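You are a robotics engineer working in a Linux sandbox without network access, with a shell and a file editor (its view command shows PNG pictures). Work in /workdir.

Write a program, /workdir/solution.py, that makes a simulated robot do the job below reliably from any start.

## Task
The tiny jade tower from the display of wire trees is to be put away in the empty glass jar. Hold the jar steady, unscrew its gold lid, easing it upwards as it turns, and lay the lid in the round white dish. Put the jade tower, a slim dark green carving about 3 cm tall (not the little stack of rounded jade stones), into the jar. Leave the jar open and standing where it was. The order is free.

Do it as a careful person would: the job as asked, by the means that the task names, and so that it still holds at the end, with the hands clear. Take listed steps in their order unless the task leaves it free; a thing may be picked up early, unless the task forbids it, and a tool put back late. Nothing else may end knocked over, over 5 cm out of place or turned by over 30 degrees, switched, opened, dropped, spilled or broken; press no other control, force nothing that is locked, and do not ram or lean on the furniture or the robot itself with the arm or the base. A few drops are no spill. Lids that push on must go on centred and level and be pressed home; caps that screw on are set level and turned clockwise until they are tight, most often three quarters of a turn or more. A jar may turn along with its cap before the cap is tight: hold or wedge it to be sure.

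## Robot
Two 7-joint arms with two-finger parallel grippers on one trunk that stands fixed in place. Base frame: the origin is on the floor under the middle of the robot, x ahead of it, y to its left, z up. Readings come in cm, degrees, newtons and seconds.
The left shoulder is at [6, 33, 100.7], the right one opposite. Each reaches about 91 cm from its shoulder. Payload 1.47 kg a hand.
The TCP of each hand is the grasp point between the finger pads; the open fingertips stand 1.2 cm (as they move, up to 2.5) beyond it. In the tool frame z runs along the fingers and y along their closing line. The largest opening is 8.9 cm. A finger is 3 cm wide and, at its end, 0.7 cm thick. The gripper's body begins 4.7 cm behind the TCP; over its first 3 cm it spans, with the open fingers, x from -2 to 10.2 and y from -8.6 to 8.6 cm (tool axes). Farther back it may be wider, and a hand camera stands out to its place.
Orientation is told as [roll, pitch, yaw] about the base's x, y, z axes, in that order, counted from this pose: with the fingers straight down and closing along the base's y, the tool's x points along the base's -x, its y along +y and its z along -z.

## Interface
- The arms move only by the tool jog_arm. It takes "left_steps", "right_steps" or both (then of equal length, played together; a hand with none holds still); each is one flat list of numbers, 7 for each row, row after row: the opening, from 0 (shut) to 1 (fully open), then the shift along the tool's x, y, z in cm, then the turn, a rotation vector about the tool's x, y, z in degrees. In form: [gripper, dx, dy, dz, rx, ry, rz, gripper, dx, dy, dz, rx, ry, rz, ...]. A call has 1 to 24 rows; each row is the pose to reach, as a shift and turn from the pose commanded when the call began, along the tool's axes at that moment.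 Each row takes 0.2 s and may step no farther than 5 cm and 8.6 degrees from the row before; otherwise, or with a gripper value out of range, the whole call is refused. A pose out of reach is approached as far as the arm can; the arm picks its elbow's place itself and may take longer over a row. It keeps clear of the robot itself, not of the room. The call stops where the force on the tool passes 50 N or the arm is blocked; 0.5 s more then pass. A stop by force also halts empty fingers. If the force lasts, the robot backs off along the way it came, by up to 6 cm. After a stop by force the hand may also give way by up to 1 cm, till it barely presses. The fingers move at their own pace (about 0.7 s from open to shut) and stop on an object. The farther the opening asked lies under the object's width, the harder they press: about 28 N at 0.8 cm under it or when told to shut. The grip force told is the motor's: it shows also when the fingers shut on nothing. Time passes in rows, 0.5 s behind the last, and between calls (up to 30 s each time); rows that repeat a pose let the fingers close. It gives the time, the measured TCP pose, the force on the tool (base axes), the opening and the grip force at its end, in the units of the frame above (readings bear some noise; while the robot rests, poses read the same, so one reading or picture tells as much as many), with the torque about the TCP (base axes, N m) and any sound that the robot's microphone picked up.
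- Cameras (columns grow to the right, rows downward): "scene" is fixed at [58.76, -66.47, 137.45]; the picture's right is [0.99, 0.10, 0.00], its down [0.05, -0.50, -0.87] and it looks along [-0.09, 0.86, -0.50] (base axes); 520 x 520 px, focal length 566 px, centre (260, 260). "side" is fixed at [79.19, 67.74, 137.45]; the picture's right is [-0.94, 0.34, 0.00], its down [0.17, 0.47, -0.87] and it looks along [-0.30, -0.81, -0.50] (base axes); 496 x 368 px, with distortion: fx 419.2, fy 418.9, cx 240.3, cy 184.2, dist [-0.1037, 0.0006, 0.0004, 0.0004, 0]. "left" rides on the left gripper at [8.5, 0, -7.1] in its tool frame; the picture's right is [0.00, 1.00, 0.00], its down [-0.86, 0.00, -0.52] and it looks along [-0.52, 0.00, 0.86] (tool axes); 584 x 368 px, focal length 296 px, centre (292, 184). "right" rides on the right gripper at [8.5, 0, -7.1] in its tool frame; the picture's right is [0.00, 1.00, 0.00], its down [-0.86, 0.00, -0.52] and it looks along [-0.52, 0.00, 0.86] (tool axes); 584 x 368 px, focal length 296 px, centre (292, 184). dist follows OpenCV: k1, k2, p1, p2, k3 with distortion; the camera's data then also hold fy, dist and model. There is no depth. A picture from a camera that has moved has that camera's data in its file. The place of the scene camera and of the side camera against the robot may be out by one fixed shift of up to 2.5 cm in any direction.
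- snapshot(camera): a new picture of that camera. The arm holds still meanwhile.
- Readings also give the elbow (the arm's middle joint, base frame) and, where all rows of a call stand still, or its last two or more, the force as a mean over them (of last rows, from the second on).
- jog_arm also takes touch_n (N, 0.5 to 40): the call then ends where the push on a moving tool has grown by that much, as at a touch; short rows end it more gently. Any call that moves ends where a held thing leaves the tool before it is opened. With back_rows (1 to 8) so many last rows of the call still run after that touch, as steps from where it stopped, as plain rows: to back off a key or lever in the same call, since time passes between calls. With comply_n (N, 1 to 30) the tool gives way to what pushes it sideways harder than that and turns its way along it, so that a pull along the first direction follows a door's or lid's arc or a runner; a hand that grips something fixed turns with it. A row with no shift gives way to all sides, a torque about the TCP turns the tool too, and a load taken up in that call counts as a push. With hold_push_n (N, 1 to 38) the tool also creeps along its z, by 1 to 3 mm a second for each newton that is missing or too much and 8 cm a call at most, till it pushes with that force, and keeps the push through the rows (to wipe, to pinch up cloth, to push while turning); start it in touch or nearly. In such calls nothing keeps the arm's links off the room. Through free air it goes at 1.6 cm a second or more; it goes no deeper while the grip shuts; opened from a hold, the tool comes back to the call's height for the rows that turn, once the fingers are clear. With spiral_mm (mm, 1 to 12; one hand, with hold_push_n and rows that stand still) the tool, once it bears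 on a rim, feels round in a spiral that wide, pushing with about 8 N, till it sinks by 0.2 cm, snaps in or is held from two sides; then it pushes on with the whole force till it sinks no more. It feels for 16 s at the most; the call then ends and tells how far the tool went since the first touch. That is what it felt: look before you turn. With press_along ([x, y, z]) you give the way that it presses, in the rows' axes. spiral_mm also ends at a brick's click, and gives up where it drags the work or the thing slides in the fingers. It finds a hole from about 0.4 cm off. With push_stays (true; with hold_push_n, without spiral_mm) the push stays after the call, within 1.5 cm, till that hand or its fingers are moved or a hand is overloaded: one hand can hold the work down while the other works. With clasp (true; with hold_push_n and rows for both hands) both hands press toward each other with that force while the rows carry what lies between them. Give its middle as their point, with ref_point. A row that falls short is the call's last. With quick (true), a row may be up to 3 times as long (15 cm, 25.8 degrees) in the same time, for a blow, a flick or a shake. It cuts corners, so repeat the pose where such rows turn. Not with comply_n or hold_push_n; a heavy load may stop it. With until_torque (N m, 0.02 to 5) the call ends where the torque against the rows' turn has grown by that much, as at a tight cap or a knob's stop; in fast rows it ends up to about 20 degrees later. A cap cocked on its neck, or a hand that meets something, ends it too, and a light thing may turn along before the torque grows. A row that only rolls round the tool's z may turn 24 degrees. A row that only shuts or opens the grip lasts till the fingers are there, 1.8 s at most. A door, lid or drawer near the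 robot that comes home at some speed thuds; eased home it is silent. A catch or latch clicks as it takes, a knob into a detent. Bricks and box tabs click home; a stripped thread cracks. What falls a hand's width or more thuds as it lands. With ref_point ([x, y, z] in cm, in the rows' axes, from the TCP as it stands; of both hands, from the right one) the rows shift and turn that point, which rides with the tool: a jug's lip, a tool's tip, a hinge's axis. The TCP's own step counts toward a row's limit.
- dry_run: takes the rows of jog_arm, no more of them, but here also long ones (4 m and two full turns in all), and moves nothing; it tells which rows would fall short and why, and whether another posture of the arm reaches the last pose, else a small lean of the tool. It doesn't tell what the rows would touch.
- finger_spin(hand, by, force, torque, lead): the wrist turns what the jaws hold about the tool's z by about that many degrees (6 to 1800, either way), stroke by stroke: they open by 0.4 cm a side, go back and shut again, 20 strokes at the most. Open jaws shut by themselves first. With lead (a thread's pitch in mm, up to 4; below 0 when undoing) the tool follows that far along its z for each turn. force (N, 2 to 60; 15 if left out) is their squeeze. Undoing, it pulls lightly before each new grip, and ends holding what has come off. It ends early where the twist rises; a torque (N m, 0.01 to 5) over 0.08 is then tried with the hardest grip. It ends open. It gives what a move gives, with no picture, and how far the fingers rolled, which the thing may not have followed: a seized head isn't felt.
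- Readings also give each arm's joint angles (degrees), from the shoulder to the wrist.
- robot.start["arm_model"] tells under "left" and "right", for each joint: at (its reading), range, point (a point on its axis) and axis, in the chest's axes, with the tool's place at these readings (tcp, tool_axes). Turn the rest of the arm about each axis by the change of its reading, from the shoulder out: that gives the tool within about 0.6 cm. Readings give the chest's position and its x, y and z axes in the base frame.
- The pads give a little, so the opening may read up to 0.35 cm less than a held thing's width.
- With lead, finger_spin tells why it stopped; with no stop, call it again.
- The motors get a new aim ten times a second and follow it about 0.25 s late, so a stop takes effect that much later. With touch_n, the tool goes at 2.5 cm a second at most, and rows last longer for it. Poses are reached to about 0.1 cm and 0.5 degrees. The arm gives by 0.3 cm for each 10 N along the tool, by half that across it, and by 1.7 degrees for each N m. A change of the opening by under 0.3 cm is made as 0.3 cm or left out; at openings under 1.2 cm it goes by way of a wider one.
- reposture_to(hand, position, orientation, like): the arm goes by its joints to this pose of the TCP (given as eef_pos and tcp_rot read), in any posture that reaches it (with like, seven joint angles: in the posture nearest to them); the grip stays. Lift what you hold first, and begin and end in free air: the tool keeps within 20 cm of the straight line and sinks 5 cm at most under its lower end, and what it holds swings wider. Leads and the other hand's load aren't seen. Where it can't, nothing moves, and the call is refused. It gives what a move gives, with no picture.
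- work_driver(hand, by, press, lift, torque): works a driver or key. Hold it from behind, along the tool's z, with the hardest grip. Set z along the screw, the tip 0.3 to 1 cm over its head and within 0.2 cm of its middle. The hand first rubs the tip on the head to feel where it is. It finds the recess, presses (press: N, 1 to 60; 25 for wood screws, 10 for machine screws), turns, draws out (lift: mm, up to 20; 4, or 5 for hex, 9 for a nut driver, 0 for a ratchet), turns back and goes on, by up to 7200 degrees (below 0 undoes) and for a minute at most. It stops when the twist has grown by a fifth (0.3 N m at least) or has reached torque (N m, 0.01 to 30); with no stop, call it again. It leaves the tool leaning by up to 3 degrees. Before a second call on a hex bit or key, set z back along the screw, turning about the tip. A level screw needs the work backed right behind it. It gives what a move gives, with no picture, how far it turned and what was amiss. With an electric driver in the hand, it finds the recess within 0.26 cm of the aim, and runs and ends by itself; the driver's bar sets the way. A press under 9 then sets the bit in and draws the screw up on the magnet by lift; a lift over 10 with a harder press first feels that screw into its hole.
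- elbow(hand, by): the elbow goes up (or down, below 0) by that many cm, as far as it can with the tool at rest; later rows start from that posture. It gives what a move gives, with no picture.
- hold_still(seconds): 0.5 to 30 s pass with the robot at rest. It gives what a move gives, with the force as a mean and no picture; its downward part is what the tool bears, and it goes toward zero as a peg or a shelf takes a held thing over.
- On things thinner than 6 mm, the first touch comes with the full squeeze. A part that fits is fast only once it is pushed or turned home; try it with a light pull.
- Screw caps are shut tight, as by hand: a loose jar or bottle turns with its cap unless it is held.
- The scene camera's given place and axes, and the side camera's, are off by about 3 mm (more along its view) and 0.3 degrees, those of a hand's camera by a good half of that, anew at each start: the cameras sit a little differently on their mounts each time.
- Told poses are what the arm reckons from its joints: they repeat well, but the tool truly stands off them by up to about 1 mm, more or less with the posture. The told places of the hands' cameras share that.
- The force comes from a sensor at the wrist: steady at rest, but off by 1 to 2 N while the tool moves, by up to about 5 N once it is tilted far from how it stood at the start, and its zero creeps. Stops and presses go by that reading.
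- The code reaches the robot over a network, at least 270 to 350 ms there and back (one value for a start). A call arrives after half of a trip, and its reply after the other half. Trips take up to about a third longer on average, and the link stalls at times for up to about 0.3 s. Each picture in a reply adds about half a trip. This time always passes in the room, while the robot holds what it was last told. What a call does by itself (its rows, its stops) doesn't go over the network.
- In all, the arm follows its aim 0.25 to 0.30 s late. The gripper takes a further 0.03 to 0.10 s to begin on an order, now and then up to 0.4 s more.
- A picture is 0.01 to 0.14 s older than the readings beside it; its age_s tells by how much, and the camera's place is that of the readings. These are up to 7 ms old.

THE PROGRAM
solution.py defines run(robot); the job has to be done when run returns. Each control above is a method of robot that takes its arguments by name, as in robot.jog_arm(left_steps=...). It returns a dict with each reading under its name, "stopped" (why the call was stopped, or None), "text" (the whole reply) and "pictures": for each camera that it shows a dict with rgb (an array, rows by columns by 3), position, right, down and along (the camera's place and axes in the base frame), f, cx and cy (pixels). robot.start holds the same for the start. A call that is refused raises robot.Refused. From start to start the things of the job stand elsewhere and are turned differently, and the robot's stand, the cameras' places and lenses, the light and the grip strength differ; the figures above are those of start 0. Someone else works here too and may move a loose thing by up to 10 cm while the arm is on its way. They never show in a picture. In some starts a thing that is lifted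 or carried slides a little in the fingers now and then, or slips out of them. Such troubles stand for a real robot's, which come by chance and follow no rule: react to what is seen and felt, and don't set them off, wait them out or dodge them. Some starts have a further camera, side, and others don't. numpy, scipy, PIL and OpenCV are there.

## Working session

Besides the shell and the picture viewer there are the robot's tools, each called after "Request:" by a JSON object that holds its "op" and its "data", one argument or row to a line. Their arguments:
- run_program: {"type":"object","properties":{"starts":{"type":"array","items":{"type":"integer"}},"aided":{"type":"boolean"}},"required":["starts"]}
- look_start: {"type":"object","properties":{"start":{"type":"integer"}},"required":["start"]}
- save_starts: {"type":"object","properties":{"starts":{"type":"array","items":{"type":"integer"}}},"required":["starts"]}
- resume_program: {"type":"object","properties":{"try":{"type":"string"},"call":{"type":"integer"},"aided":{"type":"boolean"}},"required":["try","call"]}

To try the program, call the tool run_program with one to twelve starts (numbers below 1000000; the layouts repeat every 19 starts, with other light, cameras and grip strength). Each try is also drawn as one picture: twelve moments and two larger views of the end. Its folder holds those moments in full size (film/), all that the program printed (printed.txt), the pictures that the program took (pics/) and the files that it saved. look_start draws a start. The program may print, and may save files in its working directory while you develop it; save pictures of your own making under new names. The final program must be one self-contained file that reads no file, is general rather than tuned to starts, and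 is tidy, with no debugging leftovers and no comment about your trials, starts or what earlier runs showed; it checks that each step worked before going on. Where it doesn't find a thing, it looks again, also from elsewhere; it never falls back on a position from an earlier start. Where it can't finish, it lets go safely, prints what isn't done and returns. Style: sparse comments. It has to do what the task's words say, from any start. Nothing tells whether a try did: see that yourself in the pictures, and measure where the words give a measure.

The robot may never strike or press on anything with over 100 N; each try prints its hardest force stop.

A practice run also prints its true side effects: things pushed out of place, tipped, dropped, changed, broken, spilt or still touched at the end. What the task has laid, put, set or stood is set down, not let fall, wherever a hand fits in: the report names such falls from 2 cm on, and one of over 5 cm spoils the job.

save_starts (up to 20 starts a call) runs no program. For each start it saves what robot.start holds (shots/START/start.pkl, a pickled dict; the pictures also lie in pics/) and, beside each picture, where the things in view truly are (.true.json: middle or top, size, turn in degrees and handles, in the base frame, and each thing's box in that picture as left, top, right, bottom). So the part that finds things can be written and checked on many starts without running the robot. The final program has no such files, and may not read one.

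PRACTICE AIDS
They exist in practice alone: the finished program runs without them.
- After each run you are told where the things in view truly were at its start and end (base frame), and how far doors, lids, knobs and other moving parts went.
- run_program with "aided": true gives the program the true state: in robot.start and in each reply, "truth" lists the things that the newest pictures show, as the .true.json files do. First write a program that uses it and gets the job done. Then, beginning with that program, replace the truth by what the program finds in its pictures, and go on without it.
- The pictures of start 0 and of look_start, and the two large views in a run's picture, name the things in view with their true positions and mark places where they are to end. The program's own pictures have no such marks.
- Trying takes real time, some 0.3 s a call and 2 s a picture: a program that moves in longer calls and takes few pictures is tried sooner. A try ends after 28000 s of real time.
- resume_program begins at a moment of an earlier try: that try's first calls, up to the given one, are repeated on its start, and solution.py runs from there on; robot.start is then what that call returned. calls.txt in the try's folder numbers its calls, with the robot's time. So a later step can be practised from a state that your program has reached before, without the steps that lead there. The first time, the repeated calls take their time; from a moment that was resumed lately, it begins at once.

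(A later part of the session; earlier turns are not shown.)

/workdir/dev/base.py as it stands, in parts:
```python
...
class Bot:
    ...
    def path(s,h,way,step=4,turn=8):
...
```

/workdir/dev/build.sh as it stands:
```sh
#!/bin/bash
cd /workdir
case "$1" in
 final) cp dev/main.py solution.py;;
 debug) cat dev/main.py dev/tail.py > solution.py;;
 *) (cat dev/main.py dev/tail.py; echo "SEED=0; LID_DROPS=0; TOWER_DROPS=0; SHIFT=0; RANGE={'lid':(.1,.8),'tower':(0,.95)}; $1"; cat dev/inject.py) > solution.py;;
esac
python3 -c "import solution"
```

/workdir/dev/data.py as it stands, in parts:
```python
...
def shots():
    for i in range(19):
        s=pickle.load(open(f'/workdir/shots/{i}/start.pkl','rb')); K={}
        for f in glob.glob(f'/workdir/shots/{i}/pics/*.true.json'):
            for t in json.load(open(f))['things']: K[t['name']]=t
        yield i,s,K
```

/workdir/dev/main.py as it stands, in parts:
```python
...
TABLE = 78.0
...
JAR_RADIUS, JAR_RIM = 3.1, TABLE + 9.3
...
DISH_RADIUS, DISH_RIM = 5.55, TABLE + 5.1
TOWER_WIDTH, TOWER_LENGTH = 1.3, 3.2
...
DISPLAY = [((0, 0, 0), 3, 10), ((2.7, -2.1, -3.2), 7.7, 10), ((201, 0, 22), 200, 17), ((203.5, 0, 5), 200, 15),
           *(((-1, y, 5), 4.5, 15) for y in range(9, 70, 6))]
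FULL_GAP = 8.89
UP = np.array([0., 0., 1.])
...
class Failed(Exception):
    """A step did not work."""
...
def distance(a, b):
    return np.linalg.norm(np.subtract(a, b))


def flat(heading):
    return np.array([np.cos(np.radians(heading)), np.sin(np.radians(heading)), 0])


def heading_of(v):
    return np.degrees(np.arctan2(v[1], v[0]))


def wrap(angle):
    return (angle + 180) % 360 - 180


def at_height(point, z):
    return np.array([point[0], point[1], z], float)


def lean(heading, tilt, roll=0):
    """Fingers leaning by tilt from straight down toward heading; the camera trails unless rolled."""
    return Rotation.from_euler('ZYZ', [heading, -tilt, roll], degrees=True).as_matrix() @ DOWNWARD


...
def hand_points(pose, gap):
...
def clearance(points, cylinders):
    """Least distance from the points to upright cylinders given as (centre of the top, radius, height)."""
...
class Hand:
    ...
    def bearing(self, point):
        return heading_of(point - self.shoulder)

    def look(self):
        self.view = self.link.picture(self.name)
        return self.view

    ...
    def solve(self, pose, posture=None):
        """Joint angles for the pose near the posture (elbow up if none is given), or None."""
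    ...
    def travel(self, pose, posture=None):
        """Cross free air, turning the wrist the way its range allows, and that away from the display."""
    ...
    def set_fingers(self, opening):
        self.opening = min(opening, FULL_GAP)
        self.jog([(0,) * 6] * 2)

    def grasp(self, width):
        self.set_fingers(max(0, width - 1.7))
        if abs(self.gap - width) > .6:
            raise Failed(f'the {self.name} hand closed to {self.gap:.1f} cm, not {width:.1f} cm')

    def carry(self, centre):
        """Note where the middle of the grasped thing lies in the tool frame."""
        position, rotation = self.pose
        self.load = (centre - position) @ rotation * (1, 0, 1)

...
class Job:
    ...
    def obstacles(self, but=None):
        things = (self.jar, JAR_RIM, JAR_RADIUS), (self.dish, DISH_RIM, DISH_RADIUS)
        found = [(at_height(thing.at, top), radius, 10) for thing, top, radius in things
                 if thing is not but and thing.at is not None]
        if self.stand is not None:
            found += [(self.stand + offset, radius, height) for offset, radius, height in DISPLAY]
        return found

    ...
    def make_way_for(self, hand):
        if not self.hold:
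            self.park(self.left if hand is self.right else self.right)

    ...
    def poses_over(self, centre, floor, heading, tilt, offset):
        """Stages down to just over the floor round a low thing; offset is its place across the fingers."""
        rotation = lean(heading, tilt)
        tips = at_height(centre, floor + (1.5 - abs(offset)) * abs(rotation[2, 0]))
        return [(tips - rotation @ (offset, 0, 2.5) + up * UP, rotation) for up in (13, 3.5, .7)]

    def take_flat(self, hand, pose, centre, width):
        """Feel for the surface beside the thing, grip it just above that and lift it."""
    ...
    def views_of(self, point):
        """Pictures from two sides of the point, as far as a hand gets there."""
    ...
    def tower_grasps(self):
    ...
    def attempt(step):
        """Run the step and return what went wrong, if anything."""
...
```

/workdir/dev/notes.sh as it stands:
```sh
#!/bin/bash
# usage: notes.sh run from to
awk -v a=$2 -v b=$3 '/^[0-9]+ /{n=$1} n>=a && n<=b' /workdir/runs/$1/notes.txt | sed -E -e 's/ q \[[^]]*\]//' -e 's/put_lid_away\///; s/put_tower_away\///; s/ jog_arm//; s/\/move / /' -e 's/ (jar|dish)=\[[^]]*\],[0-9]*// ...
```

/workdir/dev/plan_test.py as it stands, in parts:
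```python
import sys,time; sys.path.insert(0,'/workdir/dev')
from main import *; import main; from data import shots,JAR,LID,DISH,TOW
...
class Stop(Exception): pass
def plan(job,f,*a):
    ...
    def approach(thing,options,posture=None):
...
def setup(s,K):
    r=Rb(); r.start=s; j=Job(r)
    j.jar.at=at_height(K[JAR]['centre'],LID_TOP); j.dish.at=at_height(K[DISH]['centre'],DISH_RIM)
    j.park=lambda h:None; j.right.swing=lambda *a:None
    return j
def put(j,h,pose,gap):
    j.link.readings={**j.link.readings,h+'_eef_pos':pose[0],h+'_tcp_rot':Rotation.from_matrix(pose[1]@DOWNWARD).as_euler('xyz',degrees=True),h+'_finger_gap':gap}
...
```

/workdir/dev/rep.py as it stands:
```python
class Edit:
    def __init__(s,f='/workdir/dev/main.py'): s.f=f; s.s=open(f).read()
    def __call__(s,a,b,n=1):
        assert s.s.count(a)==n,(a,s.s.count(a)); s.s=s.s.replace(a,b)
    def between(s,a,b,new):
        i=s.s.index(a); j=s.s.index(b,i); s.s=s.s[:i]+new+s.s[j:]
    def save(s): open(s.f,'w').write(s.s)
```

View /tmp/m1.png

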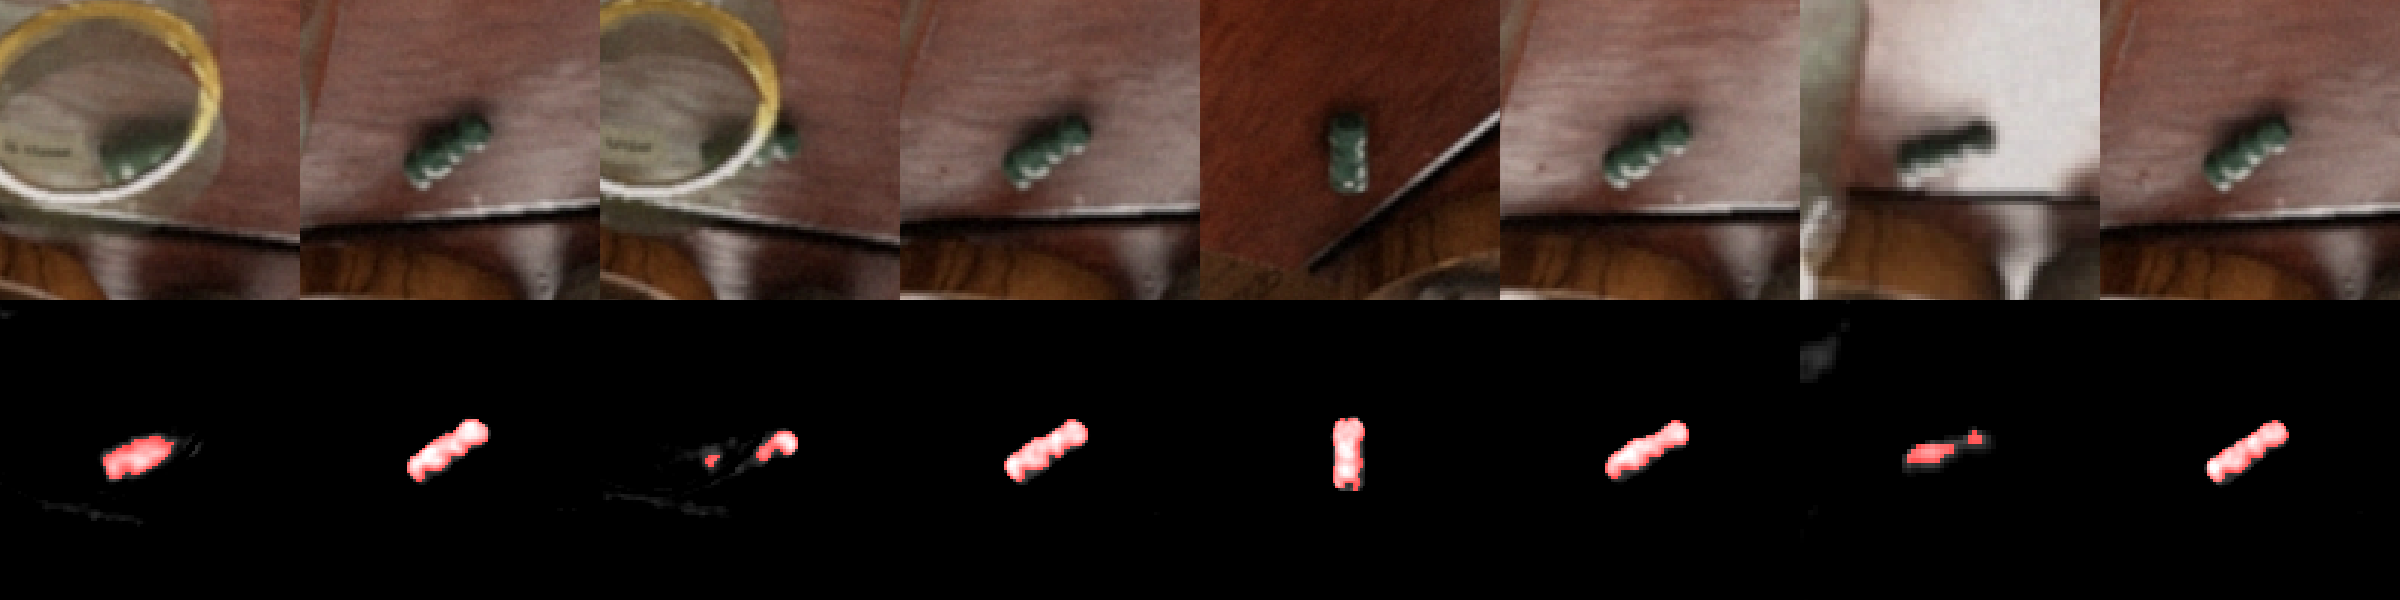

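```bash
cd /workdir; cat > dev/mc_tower.py <<'E'
import sys,time; sys.path.insert(0,'/workdir/dev')
from plan_test import *
rng=np.random.default_rng(0); N=int(sys.argv[1]) if len(sys.argv)>1 else 8
bad=0;n=0
for i,s,K in shots():
    j=setup(s,K); T=np.array(K[TOW]['centre']); j.stand=T-1.6*UP; jar=j.jar.at
    put(j,'right',(np.array([60,0,95.]),lean(0,10)),8.9);put(j,'left',j.left.rest,8.9)
    k=0
    while k<N:
        a=T-(6,0,0); p=at_height(a+(jar-a)*rng.uniform(0,1)+rng.normal(0,4,3),TABLE+.65); ax=flat(rng.uniform(0,360))
        pts=p+np.outer([-1.2,0,1.2],ax)
        if clearance(pts,j.obstacles())<.65 or p[1]<T[1]-7.5: continue
        k+=1;n+=1
        j.tower.at,j.tower.axis=p,ax
        r=plan(j,j.pick_tower)
        if r=='NONE':
            bad+=1; print(i,'tower',p[:2],'ax %.0f'%(wrap(heading_of(ax)-heading_of(jar-p))%180),'jar',jar[:2],'d %.1f'%distance(p[:2],jar[:2]),'dish d %.1f'%distance(p[:2],j.dish.at[:2]),'rel stand',(p-T)[:2])
print(bad,n)
E
time python3 dev/mc_tower.py 8
```

```text
0 tower [64.3 -4.8] ax 64 jar [61.3 -8.2] d 4.6 dish d 23.6 rel stand [-12.7   1. ]
0 tower [67.4 -4.2] ax 123 jar [61.3 -8.2] d 7.3 dish d 23.6 rel stand [-9.6  1.6]
0 tower [67.1 -7.5] ax 145 jar [61.3 -8.2] d 5.9 dish d 26.7 rel stand [-9.9 -1.7]
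0 tower [65.4 -7.1] ax 113 jar [61.3 -8.2] d 4.2 dish d 26.0 rel stand [-11.6  -1.3]
0 tower [71.5 -1.8] ax 109 jar [61.3 -8.2] d 12.1 dish d 22.7 rel stand [-5.5  4. ]
0 tower [71.3 -3.4] ax 173 jar [61.3 -8.2] d 11.1 dish d 24.0 rel stand [-5.7  2.4]
3 tower [74.1 -7.2] ax 58 jar [53.1  0.9] d 22.5 dish d 32.2 rel stand [-7.9 -1.4]
3 tower [57.2 -1.3] ax 50 jar [53.1  0.9] d 4.6 dish d 27.5 rel stand [-24.8   4.5]
4 tower [59.4  8.1] ax 23 jar [56.3 12.3] d 5.2 dish d 27.9 rel stand [-17.6  13.9]
4 tower [69.7  4.6] ax 126 jar [56.3 12.3] d 15.4 dish d 36.8 rel stand [-7.3 10.4]
5 tower [70.1  0.1] ax 6 jar [40.4 27.3] d 40.2 dish d 51.7 rel stand [-6.9  0.9]
6 tower [64.6 -1.6] ax 108 jar [65.6  2.4] d 4.1 dish d 31.8 rel stand [-12.4   4.2]
6 tower [69.4 -5.3] ax 84 jar [65.6  2.4] d 8.6 dish d 37.5 rel stand [-7.6  0.5]
6 tower [67.2  6.7] ax 53 jar [65.6  2.4] d 4.5 dish d 26.9 rel stand [-9.8 12.5]
6 tower [71.5 -1.8] ax 27 jar [65.6  2.4] d 7.2 dish d 36.0 rel stand [-5.5  4. ]
8 tower [75.7  1.1] ax 159 jar [55.  11.2] d 23.1 dish d 43.6 rel stand [-6.3  6.9]
8 tower [75.9 -7.9] ax 148 jar [55.  11.2] d 28.3 dish d 52.3 rel stand [-6.1 -2.1]
9 tower [53.4 25.5] ax 60 jar [58.3 25.1] d 4.9 dish d 20.7 rel stand [-23.6  26.3]
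10 tower [69.9  1.5] ax 16 jar [41.3 21.5] d 34.9 dish d 48.1 rel stand [-7.1 12.3]
10 tower [46.5 20.3] ax 59 jar [41.3 21.5] d 5.4 dish d 23.6 rel stand [-30.5  31.1]
13 tower [59.8 20.5] ax 131 jar [63.6 15.6] d 6.2 dish d 11.6 rel stand [-22.2  21.3]
13 tower [68.3 11.9] ax 17 jar [63.6 15.6] d 6.0 dish d 23.6 rel stand [-13.7  12.7]
13 tower [67.7 13.9] ax 94 jar [63.6 15.6] d 4.4 dish d 21.8 rel stand [-14.3  14.7]
14 tower [70.1  4.2] ax 57 jar [55.6 -3.5] d 16.4 dish d 55.0 rel stand [-6.9  5. ]
17 tower [47.8  6.6] ax 39 jar [43.5  8.3] d 4.6 dish d 45.5 rel stand [-29.2   7.4]
18 tower [ 51.8 -13. ] ax 64 jar [ 47.6 -13.1] d 4.2 dish d 41.3 rel stand [-25.2  -2.2]
26 152/workdir/dev/plan_test.py:14: RuntimeWarning: invalid value encountered in arccos
  out.append(f"{hand.name[0]} h{heading_of(-R[:,0]) if posture is None else m[0]-hand.bearing(thing.at):.0f} t{np.degrees(np.arccos(-R[2,2])):.0f} j7 {q[6]:.0f} room {min(room,9):.1f} {time.time()-t:.1f}s")

real	0m7.751s
user	0m7.386s
sys	0m0.095s
```

```bash
cd /workdir; cat > /tmp/e.py <<'E'
import sys; sys.path.insert(0,'/workdir/dev')
from rep import Edit
rep=Edit()
rep.between("        for (hand, cost), turn, tilt in product(hands, range(0, 360, 90)","    def pick_tower",'''        for (hand, cost), turn, tilt in product(hands, range(0, 360, 15), (0, 15, -15, 30, -30, 45)):
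            askew = np.radians(abs(wrap(2 * turn)) / 2)
            width = TOWER_WIDTH * np.cos(askew) + TOWER_LENGTH * np.sin(askew)
            poses = self.poses_over(centre, floor, heading_of(axis) + turn, tilt, 1.8 * np.sin(np.radians(tilt)))
            yield cost + 5 * np.sin(1.4 * askew) + abs(tilt) / 12, hand, width + 1.5, poses

''')
rep("for back, up in stages], TOWER_WIDTH","for back, up in stages]")
rep.save()
E
cp dev/main.py dev/main_v1.py; python3 /tmp/e.py; time python3 dev/mc_tower.py 16 2>/dev/null
```

```text
0 tower [64.3 -4.8] ax 64 jar [61.3 -8.2] d 4.6 dish d 23.6 rel stand [-12.7   1. ]
0 tower [67.1 -7.5] ax 145 jar [61.3 -8.2] d 5.9 dish d 26.7 rel stand [-9.9 -1.7]
0 tower [65.4 -7.1] ax 113 jar [61.3 -8.2] d 4.2 dish d 26.0 rel stand [-11.6  -1.3]
0 tower [71.5 -1.8] ax 109 jar [61.3 -8.2] d 12.1 dish d 22.7 rel stand [-5.5  4. ]
0 tower [71.3 -3.4] ax 173 jar [61.3 -8.2] d 11.1 dish d 24.0 rel stand [-5.7  2.4]
5 tower [69.7 10.3] ax 11 jar [40.4 27.3] d 33.8 dish d 42.4 rel stand [-7.3 11.1]
6 tower [70.2 -0.4] ax 142 jar [65.6  2.4] d 5.4 dish d 34.1 rel stand [-6.8  5.4]
6 tower [70.7 -5.8] ax 160 jar [65.6  2.4] d 9.7 dish d 38.7 rel stand [-6.3 -0. ]
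6 tower [69.6 -4.4] ax 35 jar [65.6  2.4] d 7.9 dish d 36.9 rel stand [-7.4  1.4]
9 tower [71.1  2.8] ax 14 jar [58.3 25.1] d 25.7 dish d 48.2 rel stand [-5.9  3.6]
13 tower [68.7 13.8] ax 51 jar [63.6 15.6] d 5.4 dish d 22.7 rel stand [-13.3  14.6]
13 tower [73.8 18.5] ax 93 jar [63.6 15.6] d 10.6 dish d 24.9 rel stand [-8.2 19.3]
13 tower [69.2 14.7] ax 112 jar [63.6 15.6] d 5.7 dish d 22.6 rel stand [-12.8  15.5]
13 304
real	0m48.043s
user	0m46.512s
sys	0m0.085s
```

```bash
cd /workdir; sed -i 's/(0, 15, -15, 30, -30, 45))/(0, 15, -15, 30, -30, 40, -45, -55))/' dev/main.py; cat > /tmp/d.py <<'E'
import sys,time; sys.path.insert(0,'/workdir/dev')
from plan_test import *
S={i:(s,K) for i,s,K in shots()}
for i,p,a in((5,(69.7,10.3),11),(0,(71.5,-1.8),109),(9,(71.1,2.8),14),(6,(70.7,-5.8),160)):
    s,K=S[i]; j=setup(s,K); T=np.array(K[TOW]['centre']); j.stand=T-1.6*UP; jar=j.jar.at
    p=at_height(p,78.65); j.tower.at=p; j.tower.axis=flat(a+heading_of(jar-p))
    ob=j.obstacles(); L=[]
    for c,h,g,poses in j.tower_grasps():
        pts=np.vstack([hand_points(q,g) for q in poses]); rs=[clearance(pts,[o]) for o in ob]
        R=poses[0][1]
        L.append((min(rs),int(np.argmin(rs)),h,g,poses,heading_of(-R[:,0]),np.degrees(np.arcsin(R[2,0]))))
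    L.sort(key=lambda x:-x[0]); print(i,T)
    for r,k,h,g,poses,hd,t in L[:8]: print('  %.1f'%r,k,h.name,'%.1f %.0f %.0f'%(g,hd,t),[h.solve(q) is not None for q in poses])
E
python3 /tmp/d.py
```

```text
5 [77.  -0.8 85.4]
  0.2 7 right 3.6 176 55 [True, True, True]
  0.2 7 left 3.6 176 55 [True, True, True]
  0.2 7 right 2.8 161 55 [True, True, True]
  0.2 7 left 2.8 161 55 [True, True, True]
  0.1 7 right 2.8 161 45 [True, True, True]
  0.1 7 left 2.8 161 45 [True, True, True]
  0.0 7 right 3.6 -4 -15 [False, True, True]
  0.0 7 left 3.6 -4 -15 [True, True, True]
0 [77.  -5.8 85.4]
  -0.5 3 right 4.7 51 -40 [True, True, True]
  -0.5 3 left 4.7 51 -40 [False, False, False]
  -0.5 3 right 4.7 51 -30 [True, True, True]
  -0.5 3 left 4.7 51 -30 [False, False, False]
  -0.6 6 right 3.6 156 55 [True, True, True]
  -0.6 6 left 3.6 156 55 [True, True, True]
  -0.6 0 right 4.9 -159 30 [True, True, True]
  -0.6 0 left 4.9 -159 30 [True, True, True]
9 [77.  -0.8 85.4]
  0.0 3 right 4.9 -166 55 [True, True, True]
  0.0 3 left 4.9 -166 55 [True, True, True]
  -0.2 6 right 4.9 -166 45 [True, True, True]
  -0.2 6 left 4.9 -166 45 [True, True, True]
  -0.2 6 right 4.9 14 -40 [True, True, True]
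  -0.2 6 left 4.9 14 -40 [True, True, True]
  -0.3 6 right 4.9 -166 30 [True, True, True]
  -0.3 6 right 4.9 14 -30 [True, True, True]
6 [77.  -5.8 85.4]
  -0.4 0 right 4.9 -3 -15 [True, True, True]
  -0.4 0 left 4.9 -3 -15 [True, True, True]
  -0.4 0 right 4.9 162 30 [True, True, True]
  -0.4 0 left 4.9 162 30 [True, True, True]
  -0.5 3 right 2.8 102 -40 [True, True, True]
  -0.5 3 left 2.8 102 -40 [False, False, False]
  -0.5 2 right 2.8 -78 45 [True, True, True]
  -0.5 2 left 2.8 -78 45 [False, False, False]
```

```bash
cd /workdir; cat > /tmp/e.py <<'E'
import sys; sys.path.insert(0,'/workdir/dev')
from rep import Edit
rep=Edit()
rep("DOWNWARD = np.diag([-1., 1., -1.])\n","DOWNWARD = np.diag([-1., 1., -1.])\nCAMERA = 8.5, 0, -7.1\n")
rep("camera - rotation @ (8.5, 0, -7.1)","camera - rotation @ CAMERA")
rep.between("    def obstacles(self, but=None):","    def approach(",'''    def vessels(self, but=None):
        things = (self.jar, JAR_RIM, JAR_RADIUS), (self.dish, DISH_RIM, DISH_RADIUS)
        return [(at_height(thing.at, top), radius, 10) for thing, top, radius in things
                if thing is not but and thing.at is not None]

    def obstacles(self, but=None):
        display = [] if self.stand is None else [(self.stand + offset, *size) for offset, *size in DISPLAY]
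        return self.vessels(but) + display

    def hidden(self, point, pose, but=None):
        """By how much the jar or the dish cuts into the hand camera's view of the point."""
        line = np.linspace(point, pose[0] + pose[1] @ CAMERA, 20)
        return max(0, 2 - clearance(line, self.vessels(but)))

    def choose(self, thing, options, posture=None):
        """The cheapest of (cost, hand, gap, poses, ...) that is clear of other things and within reach."""
        obstacles = self.obstacles(but=thing)
        rated = []
        for cost, hand, gap, poses, *more in options:
            points = np.vstack([hand_points(pose, gap) for pose in poses])
            room = clearance(points, obstacles)
            if room > -.5:
                toward_display = points[points[:, 2] < TABLE + 26, 0].max(initial=0) - max(thing.at[0], 64)
                cost += np.interp(room, (-.5, .2, 1), (20, 2, 0)) + max(0, toward_display) / 4
                cost += sum(self.hidden(thing.at, pose, but=thing) for pose in poses[:-1])
                rated.append((cost, hand, gap, poses, *more))
        for _, hand, gap, poses, *more in sorted(rated, key=lambda option: option[0]):
            if all(hand.solve(pose, posture) is not None for pose in (poses[0], poses[-1])):
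                return hand, gap, poses, *more
        raise Failed(f'there is no clear way to the {thing.name}')

''')
rep.between("    def views_of(self, point):","    def find_tower",'''    def views_of(self, point):
        """Pictures from two sides of the point, as far as a hand gets there."""
        hand = self.right if point[1] < 16 else self.left
        ahead = min(hand.bearing(point) - 22, 20)
        tilt, z = 20 if point[2] > TABLE + 4 else 10, max(point[2] + 12, TABLE + 17)
        self.make_way_for(hand)
        hand.opening = FULL_GAP
        cameras = []
        for side in (-1, 1):
            options = []
            for turn, back in product(range(-75, 76, 15), (9, 12, 15, 19, 4)):
                heading = ahead + turn
                pose = (at_height(point + 6 * side * flat(heading + 90) - back * flat(heading), z),
                        lean(heading - 8 * side, tilt))
                camera = pose[0] + pose[1] @ CAMERA
                if all(distance(camera, other) > 10 for other in cameras) and clearance(
                        hand_points(pose, FULL_GAP), self.obstacles()) > 1:
                    options.append((abs(turn) / 15 + abs(back - 9) / 5 + 5 * self.hidden(point, pose), pose, camera))
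            for _, pose, camera in sorted(options, key=lambda option: option[0])[:12]:
                if hand.solve(pose) is not None:
                    if not self.attempt(lambda: hand.travel(pose)):
                        cameras.append(camera)
                        yield hand.look()
                    break

''')
rep.save()
E
python3 /tmp/e.py;  time python3 dev/mc_tower.py 16 2>/dev/null; python3 dev/plan_test.py 2>/dev/null
```

```text
0 tower [71.5 -1.8] ax 109 jar [61.3 -8.2] d 12.1 dish d 22.7 rel stand [-5.5  4. ]
6 tower [70.2 -0.4] ax 142 jar [65.6  2.4] d 5.4 dish d 34.1 rel stand [-6.8  5.4]
13 tower [69.2 14.7] ax 112 jar [63.6 15.6] d 5.7 dish d 22.6 rel stand [-12.8  15.5]
3 304
0 [61.3 -8.2] [0.  0.1] 0.4s r h27 t80 j7 -160 room 9.0 0.0s | slide 0 | True | l h-94 t0 j7 101 room 9.0 0.0s | l h-134 t0 j7 66 room 9.0 0.0s | r h-0 t33 j7 -144 room 0.5 0.0s | r h4 t33 j7 -127 room 9.0 0.1s | r h4 t0 j7 -162 room 5.5 0.0s
1 [46.9 26.9] [0.4 0. ] 0.3s r h27 t80 j7 -155 room 9.0 0.0s | slide 0 | True | l h-62 t0 j7 104 room 9.0 0.0s | l h-102 t0 j7 70 room 9.0 0.0s | r h-0 t33 j7 -144 room 0.5 0.0s | r h36 t33 j7 -143 room 9.0 0.1s | r h-84 t0 j7 -43 room 9.0 0.2s
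2 [52.4 19.7] [0.6 0.3] 0.3s r h27 t80 j7 -156 room 9.0 0.0s | slide 0 | True | l h-69 t0 j7 102 room 9.0 0.0s | l h-89 t0 j7 88 room 9.0 0.0s | r h-0 t33 j7 -149 room 0.5 0.0s | r h29 t33 j7 -141 room 9.0 0.1s | r h-51 t0 j7 -84 room 9.0 0.2s
3 [53.1  0.9] [0.6 0. ] 0.7s r h27 t80 j7 -163 room 9.0 0.0s | slide 0 | True | l h-82 t0 j7 106 room 9.0 0.0s | l h-142 t0 j7 50 room 9.0 0.0s | r h-0 t33 j7 -149 room 0.5 0.1s | r h16 t33 j7 -122 room 9.0 0.1s | r h16 t0 j7 -162 room 9.0 0.0s
4 [56.3 12.3] [0.6 0.6] 0.3s r h27 t80 j7 -157 room 9.0 0.0s | slide 0 | True | l h-76 t0 j7 105 room 9.0 0.0s | l h-76 t0 j7 112 room 9.0 0.0s | r h-0 t33 j7 -144 room 0.5 0.0s | r h22 t33 j7 -138 room 9.0 0.1s | r h122 t0 j7 104 room 9.0 0.1s
5 [40.4 27.3] [0.4 0.3] 0.3s r h27 t80 j7 -158 room 9.0 0.0s | slide 0 | True | l h-58 t0 j7 104 room 9.0 0.0s | l h-58 t0 j7 111 room 9.0 0.0s | r h-0 t33 j7 -140 room 0.5 0.0s | r h40 t33 j7 -140 room 9.0 0.1s | r h-40 t0 j7 -85 room 9.0 0.2s
6 [65.6  2.4] [0.4 0.3] 0.7s r h27 t80 j7 -155 room 9.0 0.0s | slide 0 | True | l h-87 t0 j7 103 room 9.0 0.0s | l h-87 t0 j7 110 room 9.0 0.0s | r h-0 t33 j7 -144 room 0.5 0.0s | r h11 t33 j7 -140 room 4.4 0.1s | r h131 t0 j7 85 room 5.9 0.1s
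7 [41.3 14.8] [0.3 0.5] 0.5s r h27 t80 j7 -165 room 9.0 0.0s | slide 0 | True | l h-64 t0 j7 115 room 9.0 0.0s | l h-84 t0 j7 102 room 9.0 0.0s | r h-0 t33 j7 -144 room 0.5 0.0s | r h34 t33 j7 -124 room 9.0 0.1s | r h34 t0 j7 -162 room 9.0 0.0s
8 [55.  11.2] [0.2 0.4] 0.3s r h27 t80 j7 -159 room 9.0 0.0s | slide 0 | True | l h-76 t0 j7 94 room 9.0 0.0s | l h-136 t0 j7 38 room 9.0 0.0s | r h-0 t33 j7 -149 room 0.5 0.0s | r h22 t33 j7 -136 room 9.0 0.1s | r h-18 t0 j7 -124 room 9.0 0.1s
9 [58.3 25.1] [0.6 0.2] 0.3s r h27 t80 j7 -148 room 9.0 0.0s | slide 0 | True | l h-70 t0 j7 94 room 9.0 0.0s | l h-70 t0 j7 100 room 9.0 0.0s | r h-0 t33 j7 -140 room 0.5 0.0s | r h28 t33 j7 -147 room 9.0 0.1s | r h-132 t15 j7 -0 room 9.0 0.3s
10 [41.3 21.5] [0.3 0.3] 0.3s r h27 t80 j7 -162 room 9.0 0.0s | slide 0 | True | l h-61 t0 j7 104 room 9.0 0.0s | l h-61 t0 j7 111 room 9.0 0.0s | r h-0 t33 j7 -149 room 0.5 0.0s | r h37 t33 j7 -135 room 9.0 0.1s | r h17 tnan j7 -143 room 9.0 0.1s
11 [53.2 -2.6] [0.4 0.1] 0.3s r h27 t80 j7 -164 room 9.0 0.0s | slide 0 | True | l h-85 t0 j7 76 room 9.0 0.0s | l h-85 t0 j7 84 room 9.0 0.0s | r h-0 t33 j7 -144 room 0.5 0.0s | r h13 t33 j7 -119 room 9.0 0.1s | r h13 t0 j7 -162 room 9.0 0.1s
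12 [43.   2.5] [0.3 0.3] 0.4s r h27 t80 j7 -168 room 9.0 0.0s | slide 0 | True | l h-74 t0 j7 85 room 9.0 0.0s | l h-74 t0 j7 92 room 9.0 0.0s | r h-0 t33 j7 -144 room 0.5 0.0s | r h24 t33 j7 -114 room 9.0 0.1s | r h24 t0 j7 -162 room 9.0 0.1s
13 [63.6 15.6] [0.3 0.2] 0.3s r h27 t80 j7 -150 room 7.1 0.0s | slide 0 | True | l h-78 t0 j7 109 room 8.3 0.0s | l h-78 t0 j7 115 room 7.4 0.0s | r h-0 t33 j7 -145 room 0.5 0.0s | r h20 t33 j7 -145 room 8.0 0.1s | r h-140 t15 j7 0 room 9.0 0.3s
14 [55.6 -3.5] [0.3 0.7] 0.8s r h27 t80 j7 -163 room 9.0 0.1s | slide 0 | True | l h-87 t0 j7 65 room 9.0 0.1s | l h-87 t0 j7 72 room 9.0 0.1s | r h-0 t33 j7 -140 room 0.5 0.1s | r h11 t33 j7 -121 room 9.0 0.2s | r h11 t0 j7 -162 room 9.0 0.1s
15 [50.9 11.4] [0.2 0.4] 0.6s r h27 t80 j7 -161 room 9.0 0.0s | slide 0 | True | l h-73 t0 j7 109 room 9.0 0.0s | l h-133 t0 j7 54 room 9.0 0.0s | r h-0 t33 j7 -144 room 0.5 0.1s | r h25 t33 j7 -132 room 9.0 0.1s | r h25 t0 j7 -162 room 9.0 0.1s
16 [54.5 12.5] [0.2 0.2] 0.4s r h27 t80 j7 -159 room 9.0 0.0s | slide 0 | True | l h-75 t0 j7 112 room 6.1 0.0s | l h-135 t0 j7 57 room 7.4 0.0s | r h-0 t33 j7 -145 room 0.5 0.0s | r h23 t33 j7 -137 room 7.8 0.1s | r h-17 t0 j7 -124 room 9.0 0.1s
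17 [43.5  8.3] [0.1 0.2] 0.4s r h27 t80 j7 -166 room 9.0 0.0s | slide 0 | True | l h-70 t0 j7 88 room 9.0 0.0s | l h-70 t0 j7 94 room 9.0 0.0s | r h-0 t33 j7 -140 room 0.5 0.0s | r h28 t33 j7 -118 room 9.0 0.1s | r h28 t0 j7 -162 room 9.0 0.1s
18 [ 47.6 -13.1] [0.2 0.3] 0.3s r h34 t80 j7 -168 room 9.0 0.1s | slide 0 | True | l h-92 t0 j7 95 room 9.0 0.0s | l h-92 t0 j7 103 room 9.0 0.0s | r h-0 t33 j7 -149 room 0.5 0.0s | r h6 t33 j7 -116 room 9.0 0.1s | r h6 t0 j7 -162 room 9.0 0.0s
[[-175. -116. -175.   -3. -175.  -95. -175.]
 [ 175.  118.  175.  181.  175.  178.  175.]]
real	1m6.450s
user	1m4.955s
sys	0m0.110s
```

```bash
cd /workdir; cat > /tmp/e.py <<'E'
import sys; sys.path.insert(0,'/workdir/dev')
from rep import Edit
rep=Edit()
rep("key=lambda option: option[0])[:12]:","key=lambda option: option[0]):")
rep('''    def grasp(self, width):
        self.set_fingers(max(0, width - 1.7))
        if abs(self.gap - width) > .6:
''','''    def grasp(self, width, spare=.6):
        self.set_fingers(max(0, width - 1.7))
        if not -.6 < self.gap - width < spare:
''')
rep("def take_flat(self, hand, pose, centre, width):","def take_flat(self, hand, pose, centre, width, spare=.6):")
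rep('''        hand.grasp(width)
        hand.carry(centre)''','''        hand.grasp(width, spare)
        hand.carry(centre)''')
rep('''        hand, pose, width = self.approach(self.tower, self.tower_grasps)
        if self.tower.axis[2] <= .8:
            self.take_flat(hand, pose, self.tower.at, width)
''','''        hand, pose = self.approach(self.tower, self.tower_grasps)
        if self.tower.axis[2] <= .8:
            self.take_flat(hand, pose, self.tower.at, TOWER_WIDTH, spare=2.4)
''')
rep('''        hand.grasp(width)
        hand.carry(self.tower.at)''','''        hand.grasp(TOWER_WIDTH)
        hand.carry(self.tower.at)''')
rep.save()
E
python3 /tmp/e.py; dev/build.sh "LID_DROPS=1; TOWER_DROPS=1"
```

```text
(no output)
```

Request:
{"op": "run_program", "data": {
  "starts": [0,6,9,13],
  "aided": true
}}

```text
start 0: the program ran to its end; ended at 716 s after 391 calls; force stops 0; side effects: none; picture: runs/013_start0/film.png
truly, at the start (base frame, cm): empty bead jar middle [61.3, -8.2, 82.6], turned 67.0 degrees; bead dish middle [61.8, 18.7, 80.6], turned -165.0 degrees; jade carving middle [77.0, -5.8, 85.4], turned -90.0 degrees; lid of the empty bead jar middle [61.3, -8.2, 86.9], turned 67.0 degrees
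truly, at the end (base frame, cm): empty bead jar middle [61.2, -7.9, 82.6], turned 67.0 degrees; bead dish middle [61.8, 18.6, 80.6], turned -164.0 degrees; jade carving middle [72.3, -21.2, 60.6], turned -86.0 degrees; trailing bead plant middle [75.3, 55.3, 83.7], turned -90.0 degrees; flat copper tree middle [75.8, 43.9, 82.1], turned -90.0 degrees; white pitted pebble middle [76.8, -5.9, 82.2], turned -90.0 degrees; lacy copper tree middle [80.1, 66.1, 84.6], turned -90.0 degrees; coiled wire willow middle [79.7, -7.9, 90.3], turned -90.0 degrees; mixed chip tree middle [86.0, 53.3, 84.3], turned -90.0 degrees; little copper tree middle [76.1, 34.7, 82.0], turned -90.0 degrees; bead lavender pot middle [75.7, 2.3, 83.3], turned -90.0 degrees
INJECT drop lid 0.39 [61.24  2.21 92.08]
Problem: the left hand lost what it held.
INJECT drop tower 0.69 [62.93 -7.55 94.64]
Problem: the right hand lost what it held.
Problem: the tower was not found.
Problem: the tower was not found.
Problem: the tower was not found.
Problem: the tower was not found.
Problem: the tower was not found.
Not done: the tower is not in the jar.

start 6: the program ran to its end; ended at 198 s after 95 calls; force stops 0; side effects: none; picture: runs/013_start6/film.png
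truly, at the start (base frame, cm): empty bead jar middle [65.6, 2.4, 82.6], turned -34.0 degrees; bead dish middle [48.1, 25.6, 80.6], turned 40.0 degrees; jade carving middle [77.0, -5.8, 85.4], turned -90.0 degrees; lid of the empty bead jar middle [65.6, 2.4, 86.9], turned -34.0 degrees
truly, at the end (base frame, cm): empty bead jar middle [65.9, 2.3, 82.6], turned -35.0 degrees; bead dish middle [48.0, 25.6, 80.6], turned 40.0 degrees; jade carving middle [65.6, 3.2, 79.0], turned -150.0 degrees; trailing bead plant middle [75.3, 55.3, 83.7], turned -90.0 degrees; flat copper tree middle [75.8, 43.9, 82.1], turned -90.0 degrees; lid of the empty bead jar middle [48.1, 25.6, 79.4], turned -112.0 degrees; white pitted pebble middle [76.8, -5.9, 82.2], turned -90.0 degrees; lacy copper tree middle [80.1, 66.1, 84.6], turned -90.0 degrees; coiled wire willow middle [79.7, -7.9, 90.3], turned -90.0 degrees; little copper tree middle [76.1, 34.6, 82.0], turned -90.0 degrees; bead lavender pot middle [75.7, 2.3, 83.3], turned -90.0 degrees
INJECT drop lid 0.7 [53.3  18.77 91.9 ]
Problem: the left hand lost what it held.
INJECT drop tower 0.93 [65.13  1.76 95.11]
Problem: the right hand lost what it held.
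Done: the lid is in the dish and the tower in the jar.

start 9: the program ran to its end; ended at 252 s after 126 calls; force stops 0; side effects: none; picture: runs/013_start9/film.png
truly, at the start (base frame, cm): empty bead jar middle [58.3, 25.1, 82.6], turned -102.0 degrees; bead dish middle [49.3, 45.8, 80.6], turned -17.0 degrees; jade carving middle [77.0, -0.8, 85.4], turned -90.0 degrees; lid of the empty bead jar middle [58.3, 25.1, 86.9], turned -102.0 degrees
truly, at the end (base frame, cm): empty bead jar middle [58.4, 25.1, 82.6], turned -102.0 degrees; bead dish middle [49.1, 45.8, 80.6], turned -16.0 degrees; jade carving middle [57.5, 26.5, 79.0], turned -61.0 degrees; lid of the empty bead jar middle [49.0, 45.7, 79.4], turned -126.0 degrees; trailing bead plant middle [75.3, 60.3, 83.7], turned -90.0 degrees; flat copper tree middle [75.8, 48.9, 82.1], turned -90.0 degrees; little copper tree middle [76.1, 39.6, 82.0], turned -90.0 degrees; lacy copper tree middle [80.1, 71.1, 84.6], turned -90.0 degrees; white pitted pebble middle [76.8, -0.9, 82.2], turned -90.0 degrees; small bead plant middle [74.2, 31.4, 81.5], turned -90.0 degrees; coiled wire willow middle [79.7, -2.9, 90.3], turned -90.0 degrees
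INJECT drop lid 0.22 [56.38 29.52 91.87]
Problem: the left hand lost what it held.
INJECT drop tower 0.09 [67.9   1.49 93.47]
Problem: the right hand lost what it held.
Done: the lid is in the dish and the tower in the jar.

start 13: the program ran to its end; ended at 253 s after 131 calls; force stops 0; side effects: none; picture: runs/013_start13/film.png
truly, at the start (base frame, cm): empty bead jar middle [63.6, 15.6, 82.6], turned -138.0 degrees; bead dish middle [50.8, 27.8, 80.6], turned 1.0 degrees; jade carving middle [82.0, -0.8, 85.4], turned -90.0 degrees; lid of the empty bead jar middle [63.6, 15.6, 86.9], turned -138.0 degrees
truly, at the end (base frame, cm): empty bead jar middle [63.6, 15.7, 82.6], turned -138.0 degrees; bead dish middle [50.8, 27.9, 80.6], turned 1.0 degrees; jade carving middle [64.3, 15.2, 79.0], turned 50.0 degrees; lid of the empty bead jar middle [50.8, 27.9, 79.4], turned -32.0 degrees; trailing bead plant middle [80.3, 60.3, 83.7], turned -90.0 degrees; flat copper tree middle [80.8, 48.9, 82.1], turned -90.0 degrees
INJECT drop lid 0.74 [54.19 24.8  91.91]
Problem: the left hand lost what it held.
INJECT drop tower 0.75 [65.44 11.29 94.83]
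Problem: the right hand lost what it held.
Done: the lid is in the dish and the tower in the jar.
```

View /workdir/runs/013_start0/film.png

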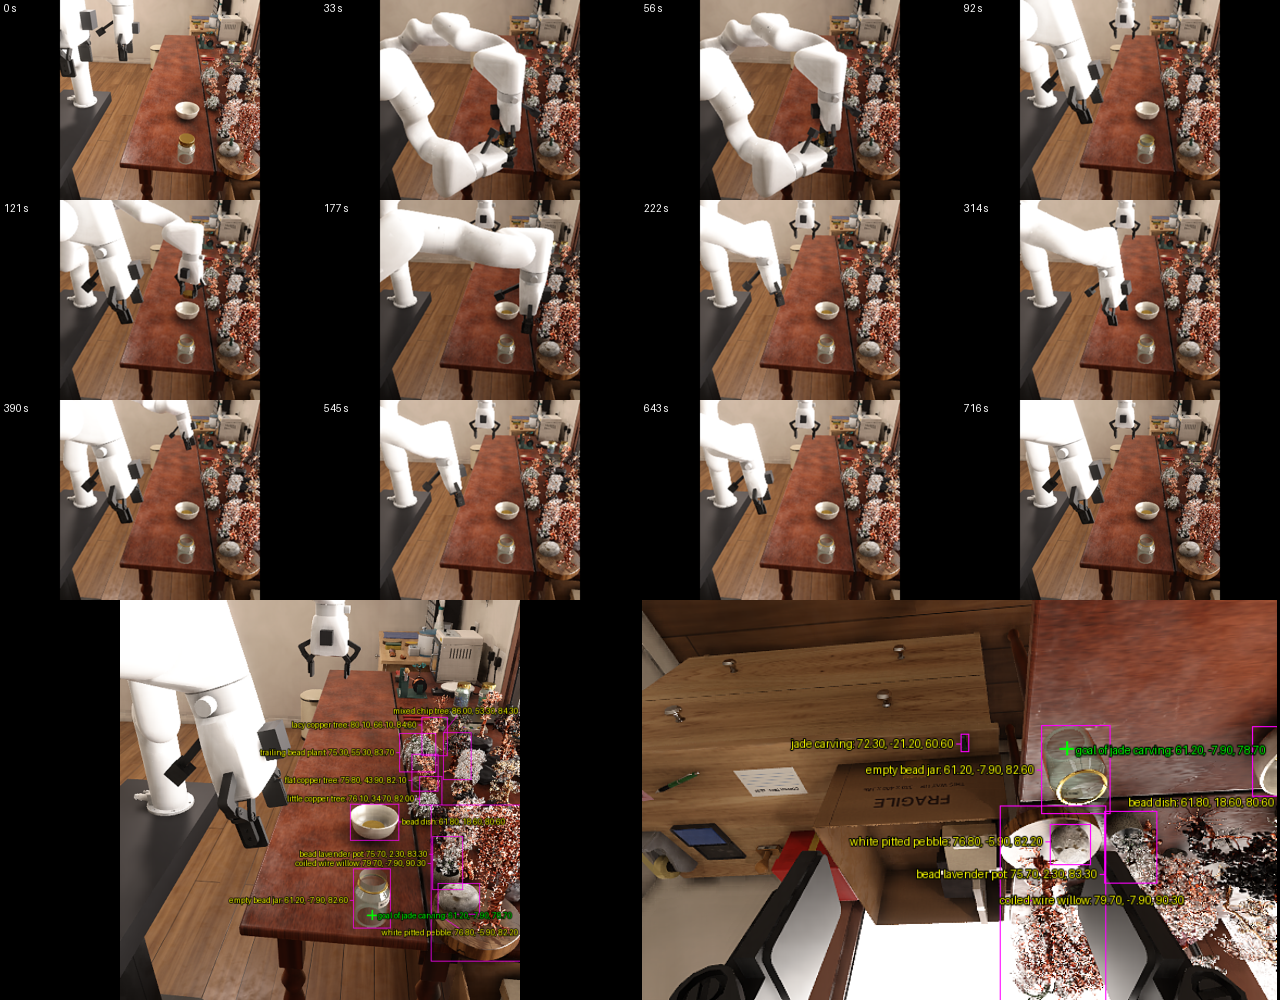

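```bash
cd /workdir; wc -l dev/main.py solution.py; dev/notes.sh 013_start0 84 100 170; echo; dev/notes.sh 013_start9 36 66 150 | grep -v "^[0-9]* t=.* withdraw"
```

```text
  869 dev/main.py
  935 solution.py
 1804 total
84 t=162.3 pick_tower r [75.73, -5.7, 88.2] [0.0, -33.0, -0.1] gap 1.29 F [0.2, -1.2, -0.6] 
85 t=165.2 pick_tower/back_off r [68.71, -5.68, 93.12] [0.0, -33.0, -0.1] gap 1.29 F [0.2, -1.0, -0.9] 
86 t=166.3 pick_tower/back_off/rise r [68.78, -5.72, 93.38] [0.0, -33.0, -0.1] gap 1.29 F [0.4, -1.1, -0.7] 
87 t=167.8 drop_tower/approach r [62.93, -7.55, 94.64] [0.0, -33.0, -0.1] gap 1.29 F [0.4, -1.0, -0.4] 
88 t=169.3 drop_tower/approach/set_fingers r [62.97, -7.51, 94.63] [0.0, -33.1, 0.1] gap 1.85 F [0.3, -1.2, -0.4] 
89 t=170.7 drop_tower/approach/set_fingers r [62.97, -7.51, 94.62] [0.0, -33.1, 0.1] gap 0.0 F [0.4, -1.2, -0.4] 
90 t=171.8 withdraw/back_off/rise r [62.94, -7.52, 95.05] [0.0, -33.1, 0.1] gap 0.0 F [0.2, -1.1, -0.3] 
91 t=173.9 withdraw/park/travel r [45.97, -20.01, 105.96] [0.2, -15.2, -4.9] gap 8.89 F [0.4, -0.8, -0.4] 
92 t=176.6 tower_in_jar/overlook/approach/approach/travel r [67.09, -8.78, 95.76] [-0.4, 0.2, -5.0] gap 8.89 F [0.0, -0.2, 0.6] 
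93 t=176.6 snapshot tower_in_jar/overlook/approach/approach right  tower=[72.3, -21.2, 60.6],92 lid=[61.7, 18.6, 79.4],0
      match: open jar 0.79 [61.14 -7.9  86.  ]
      area 0.00
94 t=182.9 find_tower/views_of/travel r [56.0, -13.94, 97.01] [-6.2, 1.3, -162.7] gap 8.89 F [0.0, -0.2, 0.5] 
95 t=188.1 find_tower/views_of/travel r [66.78, -17.5, 95.17] [-0.1, -10.0, 85.5] gap 8.89 F [0.1, -0.2, 0.2] 
96 t=188.1 snapshot find_tower/views_of right  tower=[72.3, -21.2, 60.6],92 lid=[61.7, 18.6, 79.4],0
97 t=195.1 find_tower/views_of/travel r [55.51, -3.74, 96.81] [3.4, -3.6, -130.4] gap 8.89 F [-0.1, 0.0, 0.0] 
98 t=199.2 find_tower/views_of/travel r [63.3, 3.37, 95.1] [-0.4, -10.1, -65.6] gap 8.89 F [0.1, 0.0, -0.4] 
99 t=199.2 snapshot find_tower/views_of right  tower=[72.3, -21.2, 60.6],92 lid=[61.7, 18.6, 79.4],0
      find: False [62.97 -7.51 78.  ] [0. 0. 1.]
100 t=202.8 find_tower/views_of/travel r [51.34, -5.76, 94.94] [0.2, -10.3, -16.9] gap 8.89 F [0.2, -0.4, -0.2] 

36 t=73.4 lay_lid/approach/set_fingers l [56.41, 29.48, 91.87] [0.3, 0.1, -70.0] gap 5.84 F [0.1, 0.2, 0.2] 
37 t=74.9 lay_lid/approach/set_fingers l [56.41, 29.48, 91.88] [0.3, 0.1, -70.0] gap 3.57 F [0.2, 0.2, 0.2] 
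44 t=90.7 travel l [48.47, 26.49, 99.95] [0.0, 0.1, -33.8] gap 8.86 F [0.1, -0.2, 0.2] 
45 t=90.7 snapshot put_lid_away left  tower=[77.0, -0.8, 85.4],0 lid=[51.6, 38.6, 78.7],180
      match: open jar 0.53 [58.52 25.31 86.  ]
46 t=93.1 lid_in_dish/overlook/approach/approach/travel l [53.99, 43.08, 95.97] [-0.1, 0.0, -33.9] gap 8.86 F [-0.2, 0.2, 0.2] 
47 t=93.1 snapshot lid_in_dish/overlook/approach/approach left  tower=[77.0, -0.8, 85.4],0 lid=[51.6, 38.6, 78.7],180
      match: dish 0.67 [49.4  45.95 83.1 ]
      match: lid 0.17 [46.65 43.55 80.2 ]
      area 0.00
48 t=93.1 snapshot pick_lid/search left  tower=[77.0, -0.8, 85.4],0 lid=[51.6, 38.6, 78.7],180
      match: lid 0.47 [51.8 38.8 79.5]
49 t=93.1 snapshot pick_lid/search scene  tower=[77.0, -0.8, 85.4],0 lid=[51.6, 38.6, 78.7],180
50 t=93.1 snapshot pick_lid/search side  tower=[77.0, -0.8, 85.4],0 lid=[51.6, 38.6, 78.7],180
      match: lid 0.87 [50.45 39.65 79.5 ]
      match: lid 0.50 [50.75 38.3  79.5 ]
51 t=101.1 pick_lid/approach/approach/travel l [51.29, 40.58, 96.92] [-0.2, 0.1, 167.1] gap 6.83 F [0.0, 0.1, -0.3] 
52 t=104.0 pick_lid/approach/approach/travel l [50.53, 39.64, 93.52] [0.0, -0.1, 105.0] gap 6.83 F [0.0, -0.1, 0.2] 
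53 t=104.0 snapshot pick_lid/approach/approach left  tower=[77.0, -0.8, 85.4],0 lid=[51.6, 38.6, 78.7],180
      match: lid 0.87 [51.4  38.75 79.5 ]
54 t=105.7 pick_lid/approach/approach/travel l [51.41, 38.61, 93.53] [-0.1, 0.2, 104.9] gap 6.83 F [0.2, -0.6, 0.4] 
55 t=105.7 snapshot pick_lid/approach/approach left  tower=[77.0, -0.8, 85.4],0 lid=[51.6, 38.6, 78.7],180
      match: lid 0.86 [51.4  38.75 79.5 ]
56 t=110.9 pick_lid/approach/approach l [51.31, 38.89, 83.92] [0.2, 0.0, 105.2] gap 6.83 F [0.5, -0.2, 0.2] 
57 t=110.9 snapshot pick_lid/approach/approach left  tower=[77.0, -0.8, 85.4],0 lid=[51.6, 38.6, 78.7],180
      match: lid 0.86 [51.4  38.75 79.5 ]
58 t=113.5 pick_lid/take_flat l [51.43, 38.73, 81.26] [0.2, 0.0, 105.2] gap 6.83 F [0.3, -0.1, -0.3] 
59 t=116.1 pick_lid/take_flat l [51.41, 38.75, 79.96] [-0.2, -0.1, 104.7] gap 6.89 F [0.0, -0.2, 0.4] STOP 9 the force on the tool change
60 t=117.2 pick_lid/take_flat l [51.41, 38.73, 80.48] [-0.3, -0.1, 104.7] gap 6.83 F [-0.3, -0.1, -0.1] 
61 t=118.6 pick_lid/take_flat/grasp/set_fingers l [51.41, 38.73, 80.5] [-0.3, -0.1, 104.7] gap 5.11 F [-0.1, -0.2, 0.4] 
62 t=120.9 pick_lid/take_flat l [51.45, 38.75, 93.5] [-0.3, 0.0, 104.7] gap 5.11 F [0.1, 0.2, -0.1] 
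63 t=122.2 lay_lid/approach/approach/travel l [49.36, 45.96, 91.92] [-0.3, 0.0, 104.6] gap 5.11 F [-0.1, -0.1, 0.0] 
64 t=122.2 snapshot lay_lid/approach/approach left  tower=[77.0, -0.8, 85.4],0 lid=[49.4, 45.8, 90.1],180
      match: dish 0.53 [49.1 45.9 83.1]
65 t=125.4 lay_lid/approach/approach l [49.04, 45.87, 87.33] [-0.4, -0.1, 104.7] gap 5.11 F [0.4, 0.3, 0.1] 
66 t=125.4 snapshot lay_lid/approach/approach left  tower=[77.0, -0.8, 85.4],0 lid=[49.1, 45.7, 85.6],180
      match: dish 0.51 [49.1  45.95 83.1 ]
```

```bash
cd /workdir; dev/build.sh "SHIFT=1; SEED=1"
```

```text
(no output)
```

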